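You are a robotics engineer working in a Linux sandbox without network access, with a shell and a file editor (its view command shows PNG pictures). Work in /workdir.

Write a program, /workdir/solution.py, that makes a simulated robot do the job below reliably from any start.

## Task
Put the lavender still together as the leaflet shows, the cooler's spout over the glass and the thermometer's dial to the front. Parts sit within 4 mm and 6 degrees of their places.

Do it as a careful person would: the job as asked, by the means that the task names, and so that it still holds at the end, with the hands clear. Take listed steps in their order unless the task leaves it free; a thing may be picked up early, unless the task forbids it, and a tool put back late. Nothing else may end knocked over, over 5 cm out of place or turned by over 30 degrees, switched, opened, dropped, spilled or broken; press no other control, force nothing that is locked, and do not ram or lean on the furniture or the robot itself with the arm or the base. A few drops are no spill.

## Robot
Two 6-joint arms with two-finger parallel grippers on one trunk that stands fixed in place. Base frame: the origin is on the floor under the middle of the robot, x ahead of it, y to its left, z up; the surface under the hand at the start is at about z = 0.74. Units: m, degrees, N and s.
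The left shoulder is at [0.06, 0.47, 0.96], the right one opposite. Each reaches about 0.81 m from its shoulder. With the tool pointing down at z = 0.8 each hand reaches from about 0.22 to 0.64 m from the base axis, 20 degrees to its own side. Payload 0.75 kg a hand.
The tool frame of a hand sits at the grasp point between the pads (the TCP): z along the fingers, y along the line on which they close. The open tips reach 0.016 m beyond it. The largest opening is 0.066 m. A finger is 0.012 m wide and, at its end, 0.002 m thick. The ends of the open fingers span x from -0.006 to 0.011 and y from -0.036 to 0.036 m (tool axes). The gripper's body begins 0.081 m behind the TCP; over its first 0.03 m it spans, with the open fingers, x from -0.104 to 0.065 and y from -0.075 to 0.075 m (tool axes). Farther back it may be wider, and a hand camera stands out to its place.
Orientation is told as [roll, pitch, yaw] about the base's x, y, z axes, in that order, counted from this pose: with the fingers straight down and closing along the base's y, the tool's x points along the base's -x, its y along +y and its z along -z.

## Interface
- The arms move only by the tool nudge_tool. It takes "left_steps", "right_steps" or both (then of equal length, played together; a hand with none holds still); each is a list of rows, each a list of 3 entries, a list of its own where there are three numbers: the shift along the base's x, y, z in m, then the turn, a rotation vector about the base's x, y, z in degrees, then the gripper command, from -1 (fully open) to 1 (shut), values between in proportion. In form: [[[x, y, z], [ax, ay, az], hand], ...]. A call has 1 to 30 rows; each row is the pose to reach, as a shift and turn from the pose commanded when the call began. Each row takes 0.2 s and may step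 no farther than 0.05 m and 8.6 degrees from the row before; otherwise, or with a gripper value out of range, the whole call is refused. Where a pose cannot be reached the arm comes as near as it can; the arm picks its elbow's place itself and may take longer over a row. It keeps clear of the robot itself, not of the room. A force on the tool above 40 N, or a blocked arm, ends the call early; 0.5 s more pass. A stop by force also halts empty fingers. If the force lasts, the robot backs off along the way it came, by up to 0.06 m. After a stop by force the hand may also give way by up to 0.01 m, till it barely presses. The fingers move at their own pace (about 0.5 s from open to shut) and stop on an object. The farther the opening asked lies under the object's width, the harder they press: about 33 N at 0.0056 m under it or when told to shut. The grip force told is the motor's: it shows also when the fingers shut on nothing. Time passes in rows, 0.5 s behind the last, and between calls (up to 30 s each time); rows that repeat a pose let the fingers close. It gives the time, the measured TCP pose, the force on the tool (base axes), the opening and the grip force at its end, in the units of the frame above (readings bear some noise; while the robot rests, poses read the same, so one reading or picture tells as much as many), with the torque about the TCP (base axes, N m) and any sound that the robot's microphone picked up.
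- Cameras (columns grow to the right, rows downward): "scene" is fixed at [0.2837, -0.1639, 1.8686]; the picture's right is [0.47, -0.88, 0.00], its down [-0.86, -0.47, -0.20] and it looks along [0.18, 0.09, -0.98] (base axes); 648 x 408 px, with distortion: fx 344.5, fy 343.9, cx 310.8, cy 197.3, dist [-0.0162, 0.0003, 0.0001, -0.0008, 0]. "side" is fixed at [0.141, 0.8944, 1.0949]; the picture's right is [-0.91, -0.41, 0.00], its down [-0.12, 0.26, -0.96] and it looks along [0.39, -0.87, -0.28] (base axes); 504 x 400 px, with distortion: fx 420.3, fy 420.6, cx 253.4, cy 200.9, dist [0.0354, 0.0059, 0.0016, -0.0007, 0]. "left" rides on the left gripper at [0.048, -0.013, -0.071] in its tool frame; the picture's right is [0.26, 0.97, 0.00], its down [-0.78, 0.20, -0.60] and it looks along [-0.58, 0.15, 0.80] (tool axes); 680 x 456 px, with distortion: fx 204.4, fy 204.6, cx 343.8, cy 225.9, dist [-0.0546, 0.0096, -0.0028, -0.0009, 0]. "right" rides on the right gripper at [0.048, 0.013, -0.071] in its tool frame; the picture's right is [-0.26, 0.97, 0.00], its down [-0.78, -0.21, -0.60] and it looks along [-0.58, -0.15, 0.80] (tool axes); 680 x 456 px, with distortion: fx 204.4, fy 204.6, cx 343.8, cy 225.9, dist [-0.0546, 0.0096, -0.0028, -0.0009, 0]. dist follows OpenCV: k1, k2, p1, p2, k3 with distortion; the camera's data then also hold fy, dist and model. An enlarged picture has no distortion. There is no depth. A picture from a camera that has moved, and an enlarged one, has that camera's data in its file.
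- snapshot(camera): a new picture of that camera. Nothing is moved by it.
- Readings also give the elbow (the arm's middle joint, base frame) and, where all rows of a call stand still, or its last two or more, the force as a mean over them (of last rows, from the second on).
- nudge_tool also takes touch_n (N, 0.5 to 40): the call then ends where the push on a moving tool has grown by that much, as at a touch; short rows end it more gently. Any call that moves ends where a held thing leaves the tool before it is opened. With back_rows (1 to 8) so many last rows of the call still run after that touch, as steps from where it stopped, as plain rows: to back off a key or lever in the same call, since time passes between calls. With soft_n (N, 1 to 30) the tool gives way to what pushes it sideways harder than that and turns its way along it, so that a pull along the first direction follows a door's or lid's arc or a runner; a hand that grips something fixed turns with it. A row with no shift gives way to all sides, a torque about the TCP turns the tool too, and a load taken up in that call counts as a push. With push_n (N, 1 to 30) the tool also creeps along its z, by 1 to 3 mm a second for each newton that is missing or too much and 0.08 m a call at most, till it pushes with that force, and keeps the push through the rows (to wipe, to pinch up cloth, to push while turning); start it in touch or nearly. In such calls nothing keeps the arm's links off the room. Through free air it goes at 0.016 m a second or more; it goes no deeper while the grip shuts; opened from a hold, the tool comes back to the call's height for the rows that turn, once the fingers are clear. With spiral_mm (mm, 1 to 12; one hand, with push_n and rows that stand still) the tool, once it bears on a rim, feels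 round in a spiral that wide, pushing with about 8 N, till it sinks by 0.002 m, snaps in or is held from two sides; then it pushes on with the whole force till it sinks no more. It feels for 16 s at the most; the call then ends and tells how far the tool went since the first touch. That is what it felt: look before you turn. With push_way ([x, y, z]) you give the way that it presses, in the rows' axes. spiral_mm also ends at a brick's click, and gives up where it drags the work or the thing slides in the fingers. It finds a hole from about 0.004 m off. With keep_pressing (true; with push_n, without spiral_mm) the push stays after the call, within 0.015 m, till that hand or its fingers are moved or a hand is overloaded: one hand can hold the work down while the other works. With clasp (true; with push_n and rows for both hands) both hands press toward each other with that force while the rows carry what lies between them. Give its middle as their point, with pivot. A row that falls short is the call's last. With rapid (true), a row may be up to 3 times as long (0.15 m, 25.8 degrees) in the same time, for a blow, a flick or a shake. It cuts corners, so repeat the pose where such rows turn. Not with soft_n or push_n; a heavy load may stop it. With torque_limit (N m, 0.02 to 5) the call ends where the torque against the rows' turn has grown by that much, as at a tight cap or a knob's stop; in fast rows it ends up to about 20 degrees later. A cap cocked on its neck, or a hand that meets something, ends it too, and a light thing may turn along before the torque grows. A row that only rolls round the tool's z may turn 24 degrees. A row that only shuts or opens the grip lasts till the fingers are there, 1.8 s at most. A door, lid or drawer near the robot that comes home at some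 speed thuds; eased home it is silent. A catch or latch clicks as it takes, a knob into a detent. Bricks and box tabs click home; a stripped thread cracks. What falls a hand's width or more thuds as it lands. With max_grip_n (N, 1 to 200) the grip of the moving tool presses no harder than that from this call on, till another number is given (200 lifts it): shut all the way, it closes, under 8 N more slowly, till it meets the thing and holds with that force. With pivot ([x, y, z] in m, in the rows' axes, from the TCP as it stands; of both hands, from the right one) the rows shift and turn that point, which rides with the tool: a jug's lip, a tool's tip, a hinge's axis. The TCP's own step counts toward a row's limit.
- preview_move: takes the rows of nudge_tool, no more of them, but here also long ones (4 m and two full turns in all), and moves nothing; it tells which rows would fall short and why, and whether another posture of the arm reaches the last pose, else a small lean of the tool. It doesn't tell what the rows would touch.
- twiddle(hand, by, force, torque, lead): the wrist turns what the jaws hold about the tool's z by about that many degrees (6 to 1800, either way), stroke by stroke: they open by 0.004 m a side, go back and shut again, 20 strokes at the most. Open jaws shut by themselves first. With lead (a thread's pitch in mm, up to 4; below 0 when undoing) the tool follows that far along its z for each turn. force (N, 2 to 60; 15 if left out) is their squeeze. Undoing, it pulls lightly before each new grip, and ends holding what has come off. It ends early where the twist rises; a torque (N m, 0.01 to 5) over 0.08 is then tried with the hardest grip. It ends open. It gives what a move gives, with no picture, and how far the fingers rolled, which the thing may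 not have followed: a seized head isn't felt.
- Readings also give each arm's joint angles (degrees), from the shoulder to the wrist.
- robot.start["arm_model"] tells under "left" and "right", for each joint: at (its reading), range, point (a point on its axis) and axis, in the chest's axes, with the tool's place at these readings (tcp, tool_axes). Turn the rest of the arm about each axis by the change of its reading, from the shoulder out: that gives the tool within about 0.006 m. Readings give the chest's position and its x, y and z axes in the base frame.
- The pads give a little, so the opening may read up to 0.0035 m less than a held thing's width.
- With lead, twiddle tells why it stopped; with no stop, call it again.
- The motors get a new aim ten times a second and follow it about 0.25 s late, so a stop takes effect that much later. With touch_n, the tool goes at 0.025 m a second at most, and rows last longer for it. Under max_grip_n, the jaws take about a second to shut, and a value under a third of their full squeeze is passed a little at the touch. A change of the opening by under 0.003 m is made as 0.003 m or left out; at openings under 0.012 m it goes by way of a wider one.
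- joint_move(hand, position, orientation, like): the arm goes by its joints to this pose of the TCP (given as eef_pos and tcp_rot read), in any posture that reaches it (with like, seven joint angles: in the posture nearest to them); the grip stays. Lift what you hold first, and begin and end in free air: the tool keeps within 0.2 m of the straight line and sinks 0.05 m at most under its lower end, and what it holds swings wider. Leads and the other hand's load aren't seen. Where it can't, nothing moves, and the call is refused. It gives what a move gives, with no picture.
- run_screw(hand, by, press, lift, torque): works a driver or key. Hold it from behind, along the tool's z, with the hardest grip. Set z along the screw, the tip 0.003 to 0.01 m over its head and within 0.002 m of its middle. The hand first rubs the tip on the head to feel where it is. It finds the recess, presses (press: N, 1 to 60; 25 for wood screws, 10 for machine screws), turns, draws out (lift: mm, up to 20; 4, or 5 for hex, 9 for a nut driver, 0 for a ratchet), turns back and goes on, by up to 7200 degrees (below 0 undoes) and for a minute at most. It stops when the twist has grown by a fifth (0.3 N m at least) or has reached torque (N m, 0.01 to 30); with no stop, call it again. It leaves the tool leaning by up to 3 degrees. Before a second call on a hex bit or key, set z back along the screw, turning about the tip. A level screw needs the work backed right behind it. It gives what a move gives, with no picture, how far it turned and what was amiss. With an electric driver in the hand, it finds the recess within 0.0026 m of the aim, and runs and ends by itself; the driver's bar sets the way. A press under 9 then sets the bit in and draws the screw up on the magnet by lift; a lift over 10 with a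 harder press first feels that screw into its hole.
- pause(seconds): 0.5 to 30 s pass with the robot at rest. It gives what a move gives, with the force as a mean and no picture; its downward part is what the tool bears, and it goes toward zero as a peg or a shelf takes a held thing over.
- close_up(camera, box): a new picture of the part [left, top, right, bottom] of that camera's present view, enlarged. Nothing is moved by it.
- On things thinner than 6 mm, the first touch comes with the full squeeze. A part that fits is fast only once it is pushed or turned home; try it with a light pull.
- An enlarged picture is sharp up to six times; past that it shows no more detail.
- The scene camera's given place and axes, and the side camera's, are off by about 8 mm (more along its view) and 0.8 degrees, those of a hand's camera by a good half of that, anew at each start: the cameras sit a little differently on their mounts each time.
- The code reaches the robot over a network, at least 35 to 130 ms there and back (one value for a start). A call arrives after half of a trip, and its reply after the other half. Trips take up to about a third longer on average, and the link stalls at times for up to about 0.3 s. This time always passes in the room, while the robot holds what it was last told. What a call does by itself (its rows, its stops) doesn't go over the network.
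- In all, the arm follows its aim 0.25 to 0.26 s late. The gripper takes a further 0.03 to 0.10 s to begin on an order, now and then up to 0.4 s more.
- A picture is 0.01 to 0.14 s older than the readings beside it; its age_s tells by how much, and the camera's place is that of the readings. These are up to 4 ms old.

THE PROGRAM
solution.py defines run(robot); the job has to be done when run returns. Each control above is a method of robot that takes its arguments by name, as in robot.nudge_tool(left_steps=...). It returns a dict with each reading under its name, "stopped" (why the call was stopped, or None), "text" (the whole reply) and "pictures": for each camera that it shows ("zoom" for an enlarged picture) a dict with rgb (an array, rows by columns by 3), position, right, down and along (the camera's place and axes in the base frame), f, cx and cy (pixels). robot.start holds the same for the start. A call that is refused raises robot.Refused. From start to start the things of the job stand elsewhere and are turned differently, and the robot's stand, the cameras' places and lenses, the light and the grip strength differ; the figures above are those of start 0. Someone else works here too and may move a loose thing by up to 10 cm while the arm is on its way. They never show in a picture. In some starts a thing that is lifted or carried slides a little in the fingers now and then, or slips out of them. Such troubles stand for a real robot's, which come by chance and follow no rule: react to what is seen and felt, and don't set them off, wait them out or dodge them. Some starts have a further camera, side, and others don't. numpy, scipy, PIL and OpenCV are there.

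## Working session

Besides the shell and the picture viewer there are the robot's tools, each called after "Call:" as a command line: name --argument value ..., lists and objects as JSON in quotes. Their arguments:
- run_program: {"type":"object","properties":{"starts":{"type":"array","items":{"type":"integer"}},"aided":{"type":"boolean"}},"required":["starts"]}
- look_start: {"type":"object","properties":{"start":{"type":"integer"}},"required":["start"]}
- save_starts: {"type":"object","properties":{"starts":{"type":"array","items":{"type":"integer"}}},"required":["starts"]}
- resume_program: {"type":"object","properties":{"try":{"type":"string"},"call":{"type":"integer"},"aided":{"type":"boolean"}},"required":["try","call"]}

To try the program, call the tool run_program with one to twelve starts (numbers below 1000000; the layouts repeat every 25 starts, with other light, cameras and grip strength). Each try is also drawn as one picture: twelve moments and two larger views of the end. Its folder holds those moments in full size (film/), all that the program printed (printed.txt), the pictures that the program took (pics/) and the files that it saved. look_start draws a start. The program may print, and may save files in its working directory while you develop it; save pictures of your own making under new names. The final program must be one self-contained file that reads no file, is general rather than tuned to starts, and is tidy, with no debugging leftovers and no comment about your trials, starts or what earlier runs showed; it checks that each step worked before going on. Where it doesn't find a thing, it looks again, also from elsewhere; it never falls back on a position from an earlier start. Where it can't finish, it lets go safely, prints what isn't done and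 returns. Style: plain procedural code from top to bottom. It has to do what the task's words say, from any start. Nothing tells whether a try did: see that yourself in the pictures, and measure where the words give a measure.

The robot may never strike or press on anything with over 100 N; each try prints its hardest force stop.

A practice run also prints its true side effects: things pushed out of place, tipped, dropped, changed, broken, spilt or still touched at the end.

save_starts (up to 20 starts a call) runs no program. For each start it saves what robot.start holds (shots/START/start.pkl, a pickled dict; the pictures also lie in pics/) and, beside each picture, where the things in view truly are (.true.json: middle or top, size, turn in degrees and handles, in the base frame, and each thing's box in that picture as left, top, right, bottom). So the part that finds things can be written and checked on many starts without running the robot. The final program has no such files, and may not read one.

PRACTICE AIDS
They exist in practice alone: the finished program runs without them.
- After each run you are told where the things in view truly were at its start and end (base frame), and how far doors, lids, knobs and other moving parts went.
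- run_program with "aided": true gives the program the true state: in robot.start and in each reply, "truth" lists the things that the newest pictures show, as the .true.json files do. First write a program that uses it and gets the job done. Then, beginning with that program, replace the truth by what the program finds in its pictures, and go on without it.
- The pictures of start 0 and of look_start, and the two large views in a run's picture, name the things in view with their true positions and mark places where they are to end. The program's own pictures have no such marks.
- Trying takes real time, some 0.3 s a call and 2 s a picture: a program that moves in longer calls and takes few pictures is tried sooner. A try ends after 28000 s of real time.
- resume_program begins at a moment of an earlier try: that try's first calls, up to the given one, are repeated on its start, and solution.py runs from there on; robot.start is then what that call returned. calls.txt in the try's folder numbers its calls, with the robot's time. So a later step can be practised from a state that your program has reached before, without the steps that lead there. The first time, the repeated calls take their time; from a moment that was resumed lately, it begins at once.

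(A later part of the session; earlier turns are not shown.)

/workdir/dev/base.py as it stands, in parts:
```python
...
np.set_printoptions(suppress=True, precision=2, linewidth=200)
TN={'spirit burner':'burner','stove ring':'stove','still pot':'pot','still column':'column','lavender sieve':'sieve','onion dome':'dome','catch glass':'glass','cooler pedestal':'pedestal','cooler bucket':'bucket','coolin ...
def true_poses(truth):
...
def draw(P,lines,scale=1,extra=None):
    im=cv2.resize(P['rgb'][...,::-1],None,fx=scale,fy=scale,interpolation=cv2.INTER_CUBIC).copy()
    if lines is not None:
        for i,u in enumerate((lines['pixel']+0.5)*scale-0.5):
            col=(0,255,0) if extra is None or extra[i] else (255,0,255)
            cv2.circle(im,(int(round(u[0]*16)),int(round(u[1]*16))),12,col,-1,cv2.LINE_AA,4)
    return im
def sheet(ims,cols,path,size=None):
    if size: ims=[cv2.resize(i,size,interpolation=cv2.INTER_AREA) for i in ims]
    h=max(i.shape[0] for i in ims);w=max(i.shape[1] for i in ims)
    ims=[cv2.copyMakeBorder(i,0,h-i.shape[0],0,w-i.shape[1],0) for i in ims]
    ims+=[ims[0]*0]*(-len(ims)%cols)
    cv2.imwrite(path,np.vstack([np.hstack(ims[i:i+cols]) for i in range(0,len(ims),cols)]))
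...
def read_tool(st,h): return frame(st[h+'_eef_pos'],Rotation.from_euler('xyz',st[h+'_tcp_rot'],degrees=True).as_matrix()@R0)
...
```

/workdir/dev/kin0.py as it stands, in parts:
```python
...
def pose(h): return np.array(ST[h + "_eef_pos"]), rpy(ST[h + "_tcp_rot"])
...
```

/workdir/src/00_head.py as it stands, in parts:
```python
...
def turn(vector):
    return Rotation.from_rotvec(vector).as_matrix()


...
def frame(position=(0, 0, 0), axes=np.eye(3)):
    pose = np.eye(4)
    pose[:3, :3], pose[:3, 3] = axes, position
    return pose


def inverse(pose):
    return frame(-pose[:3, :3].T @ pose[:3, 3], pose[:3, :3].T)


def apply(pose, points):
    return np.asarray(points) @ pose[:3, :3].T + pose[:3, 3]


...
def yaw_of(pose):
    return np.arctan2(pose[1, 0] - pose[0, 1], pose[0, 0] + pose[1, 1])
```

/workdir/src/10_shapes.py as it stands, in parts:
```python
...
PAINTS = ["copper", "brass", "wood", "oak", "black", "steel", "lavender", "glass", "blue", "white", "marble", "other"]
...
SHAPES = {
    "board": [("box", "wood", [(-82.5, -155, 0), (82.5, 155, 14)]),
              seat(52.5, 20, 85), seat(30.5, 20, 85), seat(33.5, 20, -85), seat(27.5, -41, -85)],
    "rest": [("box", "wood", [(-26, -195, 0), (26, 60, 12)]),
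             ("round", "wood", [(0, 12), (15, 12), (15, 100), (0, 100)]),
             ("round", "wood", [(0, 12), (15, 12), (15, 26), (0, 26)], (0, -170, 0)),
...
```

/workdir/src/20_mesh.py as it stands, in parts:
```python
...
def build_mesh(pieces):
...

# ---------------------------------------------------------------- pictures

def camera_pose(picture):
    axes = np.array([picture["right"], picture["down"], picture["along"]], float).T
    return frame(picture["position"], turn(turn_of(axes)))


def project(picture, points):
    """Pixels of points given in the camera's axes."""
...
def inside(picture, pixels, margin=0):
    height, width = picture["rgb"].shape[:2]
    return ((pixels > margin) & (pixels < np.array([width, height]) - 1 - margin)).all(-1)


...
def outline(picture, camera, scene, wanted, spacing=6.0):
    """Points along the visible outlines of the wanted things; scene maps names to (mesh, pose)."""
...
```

View /workdir/v/a.png

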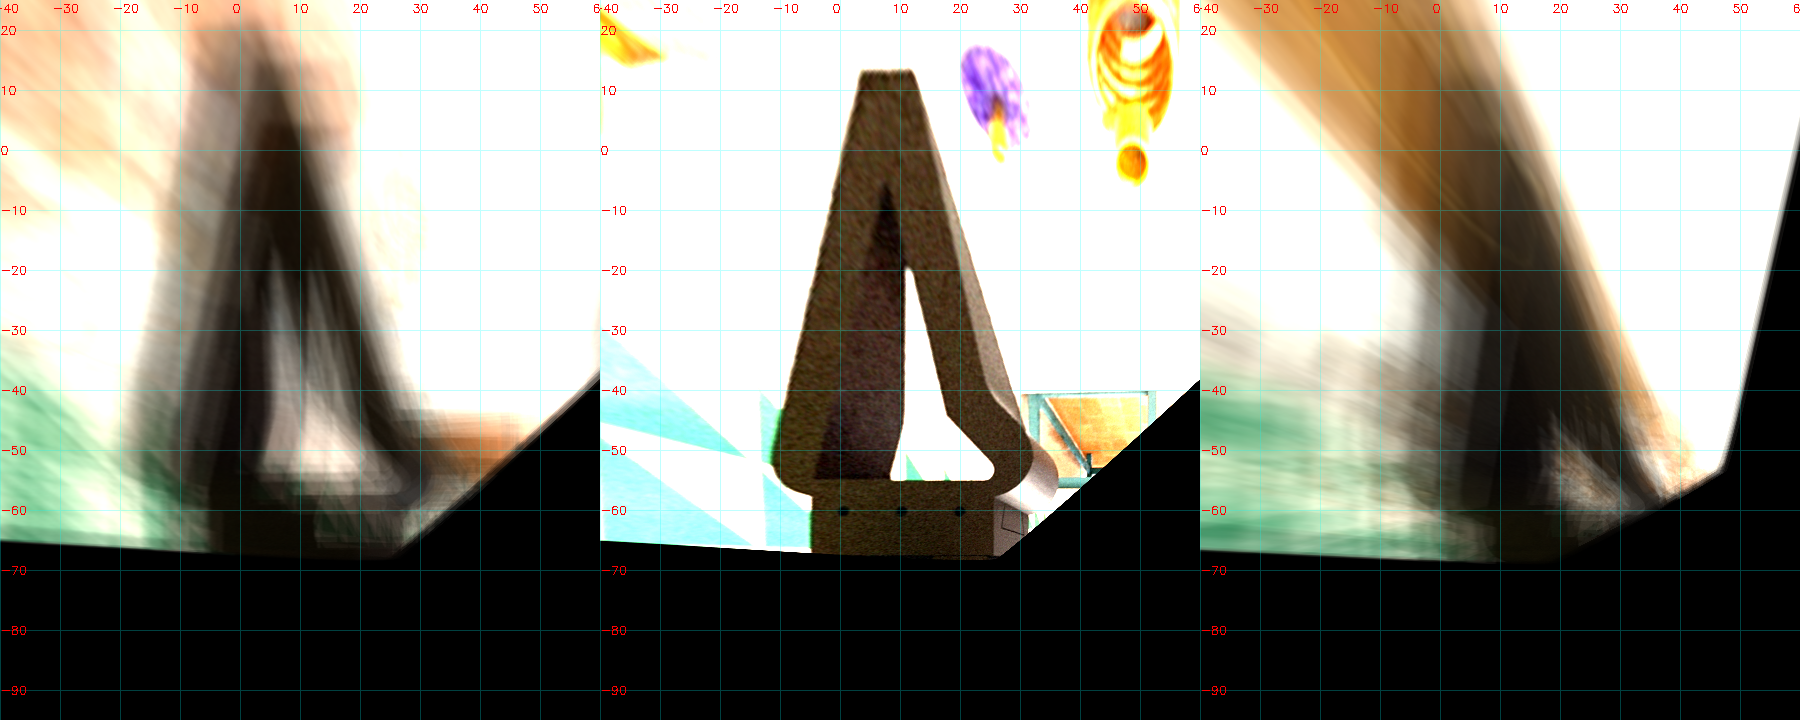

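```bash
cd /workdir; cat >> src/10_shapes.py <<'EOF'
# A finger's cross sections from the hand to the tip: z, x from, x to, y from, y to (tool axes, hand shut).
FINGER = [(-75, -10, 20.2, 5, 25), (-55.5, -10, 20.2, 4, 24), (-53.5, -14.3, 24.7, 4, 23), (-49, -16.8, 26.7, 4, 22),
          (-43.5, -15.3, 24.7, 3.5, 21), (-36, -13.5, 18.7, 3, 18), (16, -1.9, 6.9, 0, 2)]


def finger_shape(side):
    rings = [[(x0, y0, z), (x1, y0, z), (x1, y1, z), (x0, y1, z)] for z, x0, x1, y0, y1 in FINGER]
    rings = np.array(rings + [[np.mean(rings[-1], 0)] * 4])
    return [("skin", "black", rings if side > 0 else rings[:, ::-1] * (1, -1, 1))]

EOF
cat > src/30_match.py <<'EOF'

# ---------------------------------------------------------------- matching outlines to a picture

# Clusters of each paint's colours: share, then mean and spread of log(R/G), log(G/B) and log(G).
COLOURS = {
    "copper": [(0.8, 0.55, 0.65, 4.55, 0.18, 0.25, 0.45), (0.2, 0.3, 0.3, 5.2, 0.1, 0.12, 0.3)],
    "brass": [(1, 0.2, 1.1, 4.8, 0.08, 0.4, 0.4)],
    "wood": [(1, 0.42, 0.65, 4.2, 0.08, 0.15, 0.4)],
    "oak": [(1, 0.25, 0.6, 4.9, 0.06, 0.12, 0.3)],
    "black": [(1, 0, 0, 3.3, 0.12, 0.17, 0.45)],
    "steel": [(1, 0, 0, 4.9, 0.04, 0.04, 0.35)],
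    "lavender": [(1, 0.25, -0.7, 4.2, 0.2, 0.3, 0.5)],
    "glass": [(1, -0.2, -0.07, 4.85, 0.12, 0.07, 0.4)],
    "blue": [(1, -0.4, -0.4, 4.6, 0.2, 0.2, 0.4)],
    "white": [(1, 0, 0, 5.2, 0.04, 0.04, 0.3)],
    "marble": [(1, 0, 0, 5.15, 0.04, 0.04, 0.35)],
    "other": [(1, 0, 0.1, 4.6, 0.5, 0.5, 0.8)],
}


def colour_features(rgb):
    logs = np.log(rgb + 10.0)
    return np.stack([logs[..., 0] - logs[..., 1], logs[..., 1] - logs[..., 2], logs[..., 1]], -1)


def colour_table(cast_of_light):
    """How likely each of 64^3 colours is for each paint; the last row is for an unknown background."""
    levels = np.arange(2, 256, 4, dtype=np.float32)
    rgb = np.stack(np.meshgrid(levels, levels, levels, indexing="ij"), -1).reshape(-1, 3)
    clipped = np.clip((rgb.min(1, keepdims=True) - 225) / 25, 0, 1)
    features = colour_features(rgb) - np.r_[cast_of_light, 0] * (1 - clipped)
    table = np.full((len(PAINTS) + 1, len(rgb)), 1e-4, np.float32)
    for row, paint in zip(table, PAINTS):
        for share, *numbers in COLOURS[paint]:
            mean, spread = np.reshape(numbers, (2, 3))
            row += share / spread.prod() * (1 + (((features - mean) / spread) ** 2).sum(1) / 12) ** -7.5
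    table[-1] = sum(share * table[PAINTS.index(paint)] for paint, share in
                    (("marble", 0.5), ("other", 0.4), ("black", 0.1)))
    return table


def colour_cast(picture):
    """The tint of the grey and white surfaces in a picture."""
    rgb = cv2.blur(picture["rgb"], (5, 5))[::3, ::3].reshape(-1, 3)
    features = colour_features(rgb[(rgb.max(1) < 245) & (rgb.min(1) > 90)])[:, :2]
    tint = np.zeros(2)
    for width in (0.25, 0.15, 0.08, 0.05):
        near = features[np.linalg.norm(features - tint, axis=1) < width]
        tint = np.median(near, 0) if len(near) > 50 else tint
    return tint


def colour_index(rgb):
    rgb = np.clip(rgb, 0, 255).astype(np.int32) >> 2
    return rgb[..., 0] << 12 | rgb[..., 1] << 6 | rgb[..., 2]


def prepare(picture, table):
    smooth = cv2.GaussianBlur(picture["rgb"].astype(np.float32), (0, 0), 0.7)
    return dict(picture, smooth=smooth, table=table, maps={})


def paint_map(picture, paint, blur):
    """For each pixel, the chance that it shows this paint rather than the background."""
    if (paint, blur) not in picture["maps"]:
        index = colour_index(picture["smooth"])
        own = picture["table"][paint][index]
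        picture["maps"][paint, blur] = cv2.GaussianBlur(own / (own + picture["table"][-1][index]), (0, 0), blur)
    return picture["maps"][paint, blur]


def edge_choices(picture, lines, reach):
    """The three likeliest edges across each outline point: their offsets in pixels and their weights."""
    steps = np.arange(-reach - 3, reach + 4, dtype=float)
    tangent = lines["normal"][:, None, ::-1] * (1, -1)
    places = lines["pixel"][:, None] + steps[:, None] * lines["normal"][:, None]
    colours = sum(cv2.remap(picture["smooth"], (places + shift * tangent).astype(np.float32), None,
                            cv2.INTER_LINEAR, borderMode=cv2.BORDER_REPLICATE) for shift in (-1.5, 0, 1.5)) / 3
    change = colours[:, 2:] - colours[:, :-2]
    grey = change.mean(-1, keepdims=True)
    strength = np.sqrt(grey[..., 0] ** 2 + 2.5 * ((change - grey) ** 2).sum(-1))
    index = colour_index(colours)
    table = picture["table"]
    own = table[lines["paint"][:, None], index]
    other = table[lines["behind"][:, None], index]
    stray = 0.1 * table[PAINTS.index("black")][index] * (lines["behind"] >= 0)[:, None]
    total = own + other + stray + 0.01
    own, other = 0.03 + own / total, 0.03 + (other + stray) / total
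    fit = np.maximum(own[:, 1:-5], own[:, :-6]) * np.maximum(other[:, 5:-1], other[:, 6:])
    before, middle, after = strength[:, 1:-3], strength[:, 2:-2], strength[:, 3:-1]
    peak = (middle >= before) & (middle > after) & inside(picture, places[:, 3:-3], 2)
    weight = peak * fit * middle ** 2 / (middle ** 2 + 18.0 ** 2)
    offset = steps[3:-3] + 0.5 * (before - after) / np.minimum(before + after - 2 * middle, -1e-6)
    best = np.argsort(-weight * np.exp(-0.5 * (steps[3:-3] / reach) ** 2), axis=1)[:, :3]
    return np.take_along_axis(offset, best, 1).clip(-reach, reach), np.take_along_axis(weight, best, 1)


def assign(offsets, weights, expected, width):
    """For each point, the edge offset that it most likely belongs to, and how far that is to be trusted."""
    chance = weights * np.exp(-0.5 * ((offsets - expected[:, None]) / width[:, None]) ** 2)
    total = chance.sum(1)
    return (chance * offsets).sum(1) / np.maximum(total, 1e-30), total / (total + 0.12)


def wrenches(lines):
    """How many pixels each point moves outward per unit of a shift and of a turn about the base origin."""
    return np.c_[lines["push"], np.cross(lines["point"], lines["push"])]


def twist_about(pose):
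    """Takes a shift and turn in a frame's own axes to a shift and turn about the base origin."""
    twist = np.zeros((6, 6))
    twist[:3, :3] = twist[3:, 3:] = pose[:3, :3]
    twist[:3, 3:] = np.cross(pose[:3, 3], pose[:3, :3].T).T
    return twist


def moved(pose, change):
    return pose @ frame(change[:3], turn(change[3:]))


def rough_match(picture, camera, lines, twists, random):
    """Searches for the change (in standard deviations; twists: points x 6 x n) that best fits the colours."""
    pick = np.flatnonzero(lines["paint"] != lines["behind"])
    pick = random.permutation(pick)[:300]
    if len(pick) < 8:
        return np.zeros(twists.shape[2]), 0.0
    point, normal, paints, pixel = (lines[key][pick] for key in ("point", "normal", "paint", "pixel"))
    shifts = twists[pick, :3] + np.cross(twists[pick, 3:], point[:, :, None], axis=1)
    local = apply(inverse(camera), point)[:, None] + 1e-3 * shifts.transpose(0, 2, 1) @ camera[:3, :3]
    flow = (project(picture, local) - pixel[:, None]) / 1e-3
    size = np.sqrt((flow ** 2).sum((1, 2)).mean())
    count = twists.shape[2]
    elite = np.zeros((1, count))
    root = np.eye(count) * 1.3
    for stage, tries in enumerate((2500, 800, 600, 500, 400)):
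        blur = float(np.clip(np.round(size * 0.25 / 1.7 ** stage), 1, 6))
        trials = elite[random.integers(len(elite), size=tries)] + random.standard_normal((tries, count)) @ root
        trials[:len(elite)] = elite
        places = (pixel[:, None] + trials @ flow).astype(np.float32)
        scores = -0.0025 * (trials ** 2).sum(1)
        for paint in np.unique(paints):
            rows = paints == paint
            step = ((1 + blur) * normal[rows, None]).astype(np.float32)
            within, beyond = (cv2.remap(paint_map(picture, paint, blur), places[rows] + side * step, None,
                                        cv2.INTER_LINEAR, borderMode=cv2.BORDER_REPLICATE) for side in (-1, 1))
            scores += (within - beyond).sum(0) / len(pick)
        order = np.argsort(-scores)
        elite = trials[order[:25]]
        values, axes = np.linalg.eigh(np.cov(elite.T).reshape(count, count) * 0.5 + root.T @ root * 0.03)
        root = (axes * np.sqrt(values)).T
    return elite[0], scores[order[0]]

EOF
cat > dev/fingers.py <<'EOF'
exec(open('dev/base.py').read())
MOUNT={'right':frame([.048,.013,-.0705],turn(np.array([-25.71,-33.37,100.8])*DEG)),'left':frame([.048,-.013,-.0705],turn(np.array([-31.17,-24,72.44])*DEG))}
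views=[]
for s in range(25):
    S=pickle.load(open(f'shots/{s}/start.pkl','rb'))
    for h in MOUNT: views.append(((s,h),S['pictures'][h],S[h+'_width']))
for s in (0,10,4):
    for r in pickle.load(open(f'runs/008_start{s}/data.pkl','rb'))[1]:
        if r['tag']=='fingers': views.append(((s,r['cam']),r['pics'][0][1],r['st'][r['cam']+'_width']))
tab=colour_table([0,0])
views=[(k,prepare(P,tab),w) for k,P,w in views]
keys=sorted({v[0] for v in views});X={k:np.zeros(6) for k in keys}
SIG=np.array([3*MM]*3+[.3*DEG]*3)
rng=np.random.default_rng(0)
def fscene(w): return {n:(build_mesh(finger_shape(s)),frame([0,s*w/2,0])) for n,s in (('a',1),('b',-1))}
for k,P,w in views[:50]:
    for it in range(3):
        cam=moved(MOUNT[k[1]],X[k]);L=outline(P,cam,fscene(w),'ab',6)
        tw=np.tile(-twist_about(cam)*SIG*(1,.5,.3)[it],(len(L['pixel']),1,1))
        d,sc=rough_match(P,cam,L,tw,rng);X[k]=X[k]+d*SIG*(1,.5,.3)[it];P['maps'].clear()
F0=np.array(FINGER,float);F=F0.copy();nf=F.size
FS=np.full(F.shape,3.);FS[-1,0]=0.2;FS[0,0]=0.01
for it,(reach,wd) in enumerate([(20,10),(20,8),(14,6),(14,5),(10,4),(10,3),(8,2),(8,2),(6,1.5),(6,1.5),(6,1.2),(6,1.2)]):
    FINGER=F.tolist();base={s:build_mesh(finger_shape(s))['points'] for s in (1,-1)};dV={1:[],-1:[]}
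    for i in range(nf):
        G=F.copy();G.flat[i]+=1;FINGER=G.tolist()
        for s in dV: dV[s].append(build_mesh(finger_shape(s))['points']-base[s])
    FINGER=F.tolist()
    n=nf+6*len(keys);H=np.zeros((n,n));g=np.zeros(n)
    H[range(nf),range(nf)]=1/FS.ravel()**2;g[:nf]=(F0-F).ravel()/FS.ravel()**2
    for i,k in enumerate(keys):
        ix=np.arange(6)+nf+6*i;H[ix,ix]=1/SIG**2;g[ix]=-X[k]/SIG**2
    res=[];ims=[]
    for j,(k,P,w) in enumerate(views):
        cam=moved(MOUNT[k[1]],X[k]);L=outline(P,cam,fscene(w),'ab',6)
        o,wt=edge_choices(P,L,reach);t,c=assign(o,wt,o[:,0]*0,np.full(len(o),wd))
        Js=np.zeros((len(o),nf))
        for nm,s in (('a',1),('b',-1)):
            m=L['name']==nm;D=np.array(dV[s]);e=L['ends'][m]
            Js[m]=np.einsum('pnk,nk->np',D[:,e[:,0]]*(1-L['part'][m])+D[:,e[:,1]]*L['part'][m],L['push'][m])
        J=np.c_[Js,-wrenches(L)@twist_about(cam)];ix=np.r_[np.arange(nf),np.arange(6)+nf+6*keys.index(k)]
        W=c/(wd*2)**2*(3 if j>=50 else 1)
        H[np.ix_(ix,ix)]+=J.T@(J*W[:,None]);g[ix]+=J.T@(W*t);res.append((np.sqrt((c*t*t).sum()/c.sum()),c.mean()))
        if j in (6,41,60,62,63,64): ims.append(draw(P,L,1,c>.5)[::-1,::-1])
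    d=np.linalg.solve(H,g);F+=d[:nf].reshape(F.shape)
    for i,k in enumerate(keys): X[k]+=d[nf+6*i:nf+6*i+6]
    print(it,np.mean(res,0),np.min(res,0))
print(F)
A=np.array([X[k] for k in keys])/np.array([MM]*3+[DEG]*3);print(A.mean(0),A.std(0),abs(A).max(0))
print([(k,(X[k]/np.array([MM]*3+[DEG]*3)).round(2).tolist()) for k in keys if k[0] in (0,10,4)])
pickle.dump({k:moved(MOUNT[k[1]],X[k]) for k in keys},open('dev/mounts.pkl','wb'))
sheet(ims,3,'v/a.png')
EOF
time python3 dev/fingers.py
```

```text
0 [5.94 0.71] [4.41 0.39]
1 [3.83 0.78] [2.57 0.59]
2 [2.47 0.8 ] [1.48 0.63]
3 [2.06 0.79] [1.2  0.67]
4 [1.66 0.78] [1.03 0.64]
5 [1.36 0.78] [0.85 0.63]
6 [1.08 0.76] [0.65 0.55]
7 [0.99 0.76] [0.63 0.56]
8 [0.86 0.74] [0.58 0.54]
9 [0.82 0.74] [0.53 0.58]
10 [0.73 0.72] [0.49 0.54]
11 [0.71 0.72] [0.48 0.53]
[[-75.   -16.44  20.84   6.84  25.09]
 [-58.67 -16.22  20.88   6.86  25.18]
 [-54.35 -23.55  27.59   6.47  24.89]
 [-48.28 -22.75  29.22   5.77  24.25]
 [-44.38 -21.62  27.71   5.65  24.89]
 [-38.88 -19.3   21.2    4.94  24.32]
 [ 15.85   0.36  10.04  -0.46   1.21]]
[-0.03 -0.65  0.51  0.01  0.04 -0.01] [2.82 2.14 5.1  0.28 0.16 0.25] [ 6.9   6.02 15.62  0.65  0.39  0.73]
[((0, 'left'), [4.33, 0.6, 2.67, 0.19, 0.01, -0.36]), ((0, 'right'), [-2.51, 4.09, 5.55, -0.56, 0.16, -0.0]), ((4, 'left'), [-1.16, -1.8, -5.16, 0.65, -0.14, 0.34]), ((4, 'right'), [-3.03, -2.62, -2.02, -0.12, -0.05, -0.03]), ((10, 'left'), [-3.21, 3.63, 2.72, -0.52, -0.27, 0.18]), ((10, 'right'), [2.74, 0.16, -2.76, 0.13, -0.0, 0.22])]
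real	0m15.781s
user	0m15.811s
sys	0m1.132s
```

View /workdir/v/a.png

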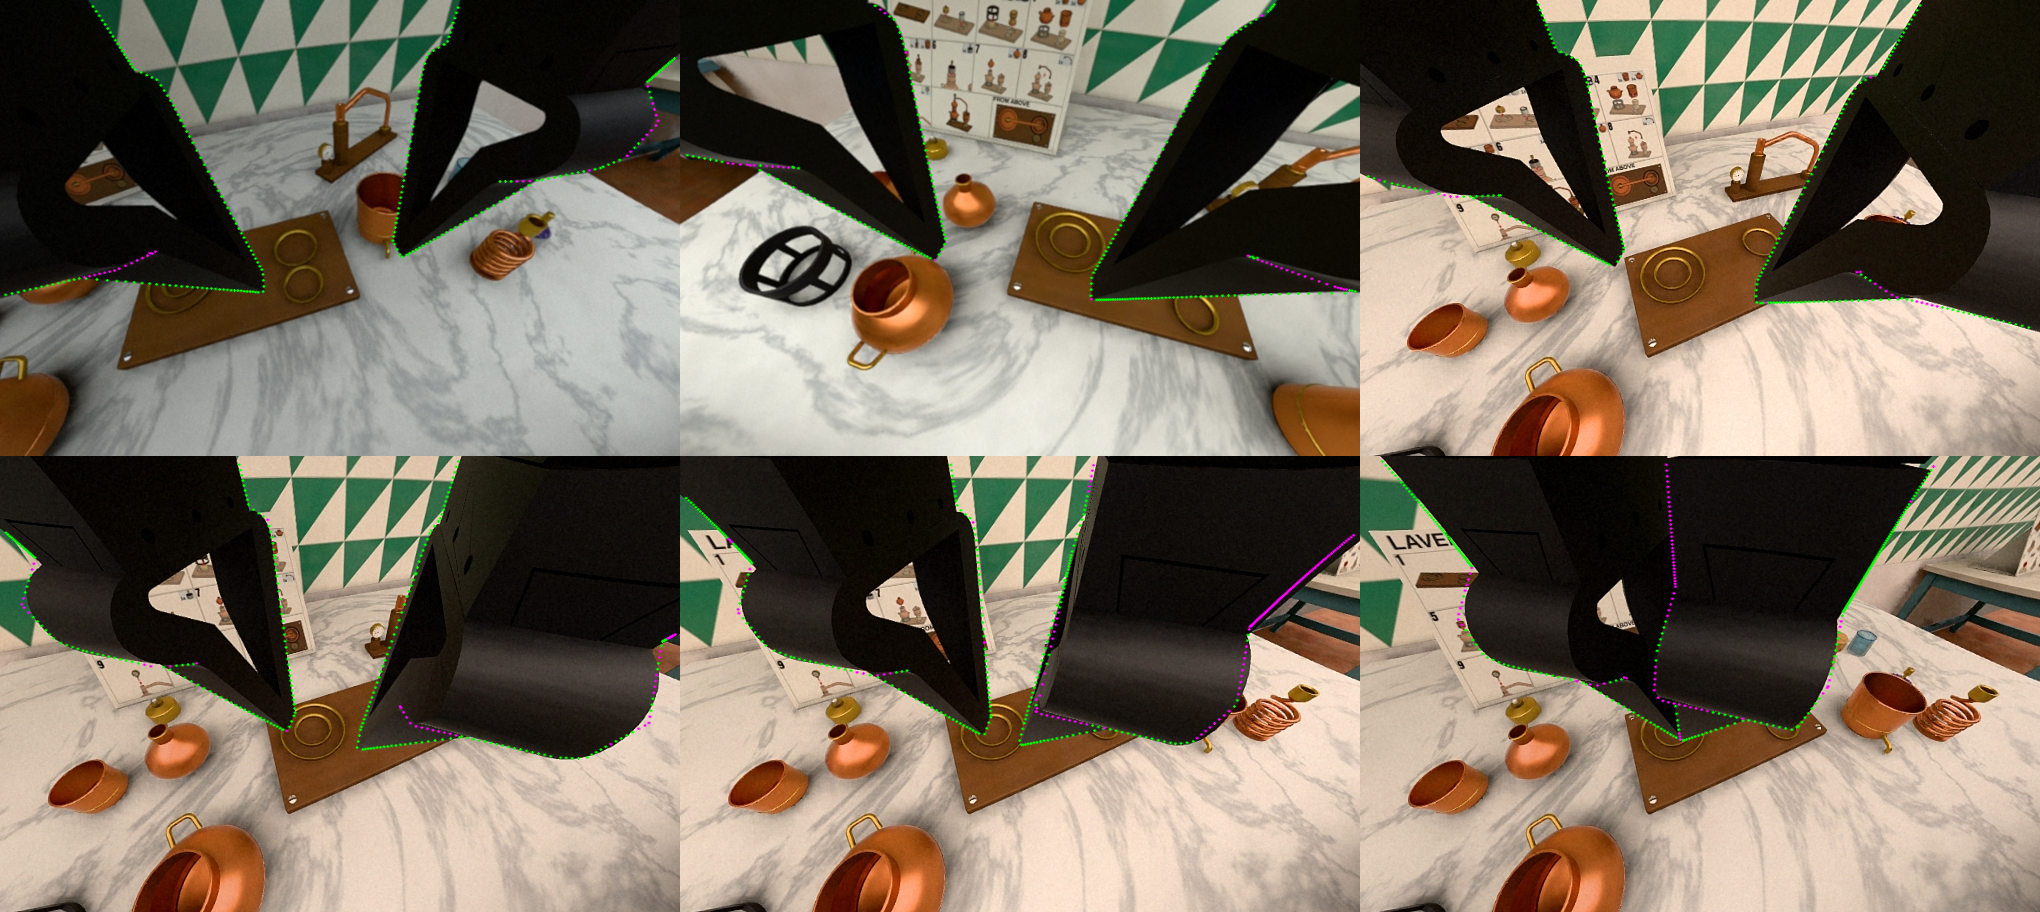

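```bash
cd /workdir; python3 - <<'EOF'
import re
s=open('src/10_shapes.py').read()
s=re.sub(r'FINGER = \[.*?\]\n','''FINGER = [(-75, -16.4, 20.8, 6.8, 25.1), (-58.7, -16.2, 20.9, 6.9, 25.2), (-54.4, -23.5, 27.6, 6.5, 24.9),
          (-48.3, -22.8, 29.2, 5.8, 24.3), (-44.4, -21.6, 27.7, 5.6, 24.9), (-38.9, -19.3, 21.2, 4.9, 24.3),
          (15.9, 0.4, 10.0, -0.4, 1.2)]
''',s,flags=re.S,count=1)
open('src/10_shapes.py','w').write(s)
EOF
cat > dev/localize.py <<'EOF'
exec(open('dev/base.py').read())
mounts=pickle.load(open('dev/mounts.pkl','rb'))
M={n:build_mesh(s) for n,s in SHAPES.items()};FM={s:build_mesh(finger_shape(s)) for s in (1,-1)}
rng=np.random.default_rng(0)
def mk(T,rec,cam,s):
    sc={n:(M[n],T[n]) for n in T}
    if rec['cam'] in ('left','right'):
        tl=cam@inverse(mounts[s,rec['cam']]);w=rec['st'][rec['cam']+'_width']
        for k in FM: sc['f%d'%k]=(FM[k],tl@frame([0,k*(w/2-.0003),0]))
    return sc
def fine(P,get,x,sig,want,jac,steps=((8,4),(6,2.5),(4,1.5),(4,1.))):
    for reach,wd in steps:
        cam,sc=get(x);L=outline(P,cam,sc,want,4)
        if L is None: return x,0,L,None
        o,wt=edge_choices(P,L,reach);J=wrenches(L)@jac(x);d=np.zeros(6)
        for k in range(3):
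            t,c=assign(o,wt,J@d,np.full(len(o),wd));W=c/wd**2
            d=np.linalg.solve(J.T@(J*W[:,None])+np.diag(1/sig**2),J.T@(W*t))
        x=moved(x,d)
    return x,c.mean(),L,c
def rough(P,get,x,sig,want,jac):
    for f in (1,.4):
        cam,sc=get(x);L=outline(P,cam,sc,want,4)
        if L is None: return x
        d,_=rough_match(P,cam,L,np.tile(jac(x)*sig*f,(len(L['pixel']),1,1)),rng);x=moved(x,d*sig*f)
    return x
if __name__=='__main__':
  for s in (0,10,4):
    truth,OUT=pickle.load(open(f'runs/008_start{s}/data.pkl','rb'));T=true_poses(truth)
    tabs={};cams=[];ims=[];Q=[]
    for i,r in enumerate(OUT):
        c=r['cam'];P=r['pics'][0][1]
        if c not in tabs: tabs[c]=colour_table(colour_cast(P));print(c,colour_cast(P))
        P=prepare(P,tabs[c]);hand=c in('left','right')
        x=read_tool(r['st'],c)@mounts[s,c] if hand else camera_pose(P)
        sig=np.array([8*MM]*3+[(2.2 if hand else .8)*DEG]*3)
        get=lambda x:(x,mk(T,r,x,s));jac=lambda x:-twist_about(x)
        best=None
        for k in range(2):
            y=fine(P,get,rough(P,get,x,sig,list(T),jac),sig,list(T),jac)
            if best is None or y[1]>best[1]: best=y
        x,q,L,cc=best;cams.append(x);Q.append(q)
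        if i==0:
            b=frame([.53,0,TABLE]);sg=np.array([.025,.025,1e-6,1e-6,1e-6,.01])
            g2=lambda b:(x,{'board':(M['board'],b)})
            b,q,L,cc=fine(P,g2,rough(P,g2,b,sg,['board'],twist_about),sg,['board'],twist_about);T['board']=b;print('board',b[:3,3]*1000,yaw_of(b)/DEG,q)
        if i%11==2: ims.append(draw(P,L,1,cc>.5)[::-1,::-1])
    print(np.array(Q))
    pickle.dump((T,cams,Q),open(f'dev/loc{s}.pkl','wb'))
    if s==0: sheet(ims[:6],3,'v/a.png')
EOF
time python3 dev/localize.py
```

```text
scene [-0.03  0.01]
board [512.28   0.12 740.  ] -0.019550725442391018 0.5156015635224688
side [0.   0.03]
left [-0.03  0.02]
right [-0.04  0.01]
[0.64 0.61 0.66 0.7  0.64 0.58 0.65 0.56 0.63 0.63 0.68 0.58 0.69 0.58 0.   0.68 0.64 0.59 0.6  0.65 0.69 0.64 0.58 0.59 0.72 0.61 0.59 0.7  0.62 0.65 0.63 0.61 0.6  0.61 0.67 0.61 0.73 0.69 0.72
 0.62 0.78 0.63 0.6  0.69 0.66 0.65 0.65 0.75 0.71 0.71 0.66 0.68 0.68 0.65 0.67 0.88 0.67 0.69 0.65 0.74 0.65 0.67 0.67 0.66 0.66 0.65]
scene [0.01 0.03]
board [511.95   0.2  740.  ] -0.002715794395455222 0.6170197014359418
side [0.02 0.05]
left [0.1 0.1]
right [0.1 0.1]
[0.59 0.64 0.72 0.68 0.65 0.73 0.66 0.62 0.75 0.66 0.69 0.74 0.64 0.62 0.66 0.67 0.76 0.59 0.73 0.65 0.   0.67 0.66 0.64 0.68 0.61 0.7  0.76 0.68 0.68 0.67 0.65 0.6  0.6  0.72 0.72 0.69 0.75 0.7
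 0.72 0.69 0.72 0.65 0.63 0.7  0.69 0.76 0.72 0.6  0.68 0.73 0.71 0.71 0.69 0.68 0.67 0.6  0.74 0.7  0.64 0.73 0.67 0.68 0.68 0.69 0.69]
scene [0.08 0.02]
board [511.94  -0.76 740.  ] 0.20078161927513177 0.7053936202180917
side [0.05 0.07]
left [0.02 0.06]
right [0.02 0.05]
[0.58 0.63 0.61 0.73 0.71 0.64 0.74 0.66 0.68 0.69 0.64 0.66 0.63 0.63 0.59 0.68 0.71 0.7  0.7  0.65 0.68 0.   0.   0.64 0.76 0.67 0.72 0.71 0.73 0.73 0.73 0.73 0.73 0.73 0.59 0.72 0.61 0.59 0.68
 0.59 0.61 0.65 0.67 0.64 0.69 0.58 0.72 0.74 0.69 0.7  0.61 0.7  0.69 0.65 0.68 0.69 0.7  0.63 0.66 0.76 0.66 0.66 0.66 0.65 0.64 0.64]
real	2m10.666s
user	2m9.252s
sys	0m3.605s
```

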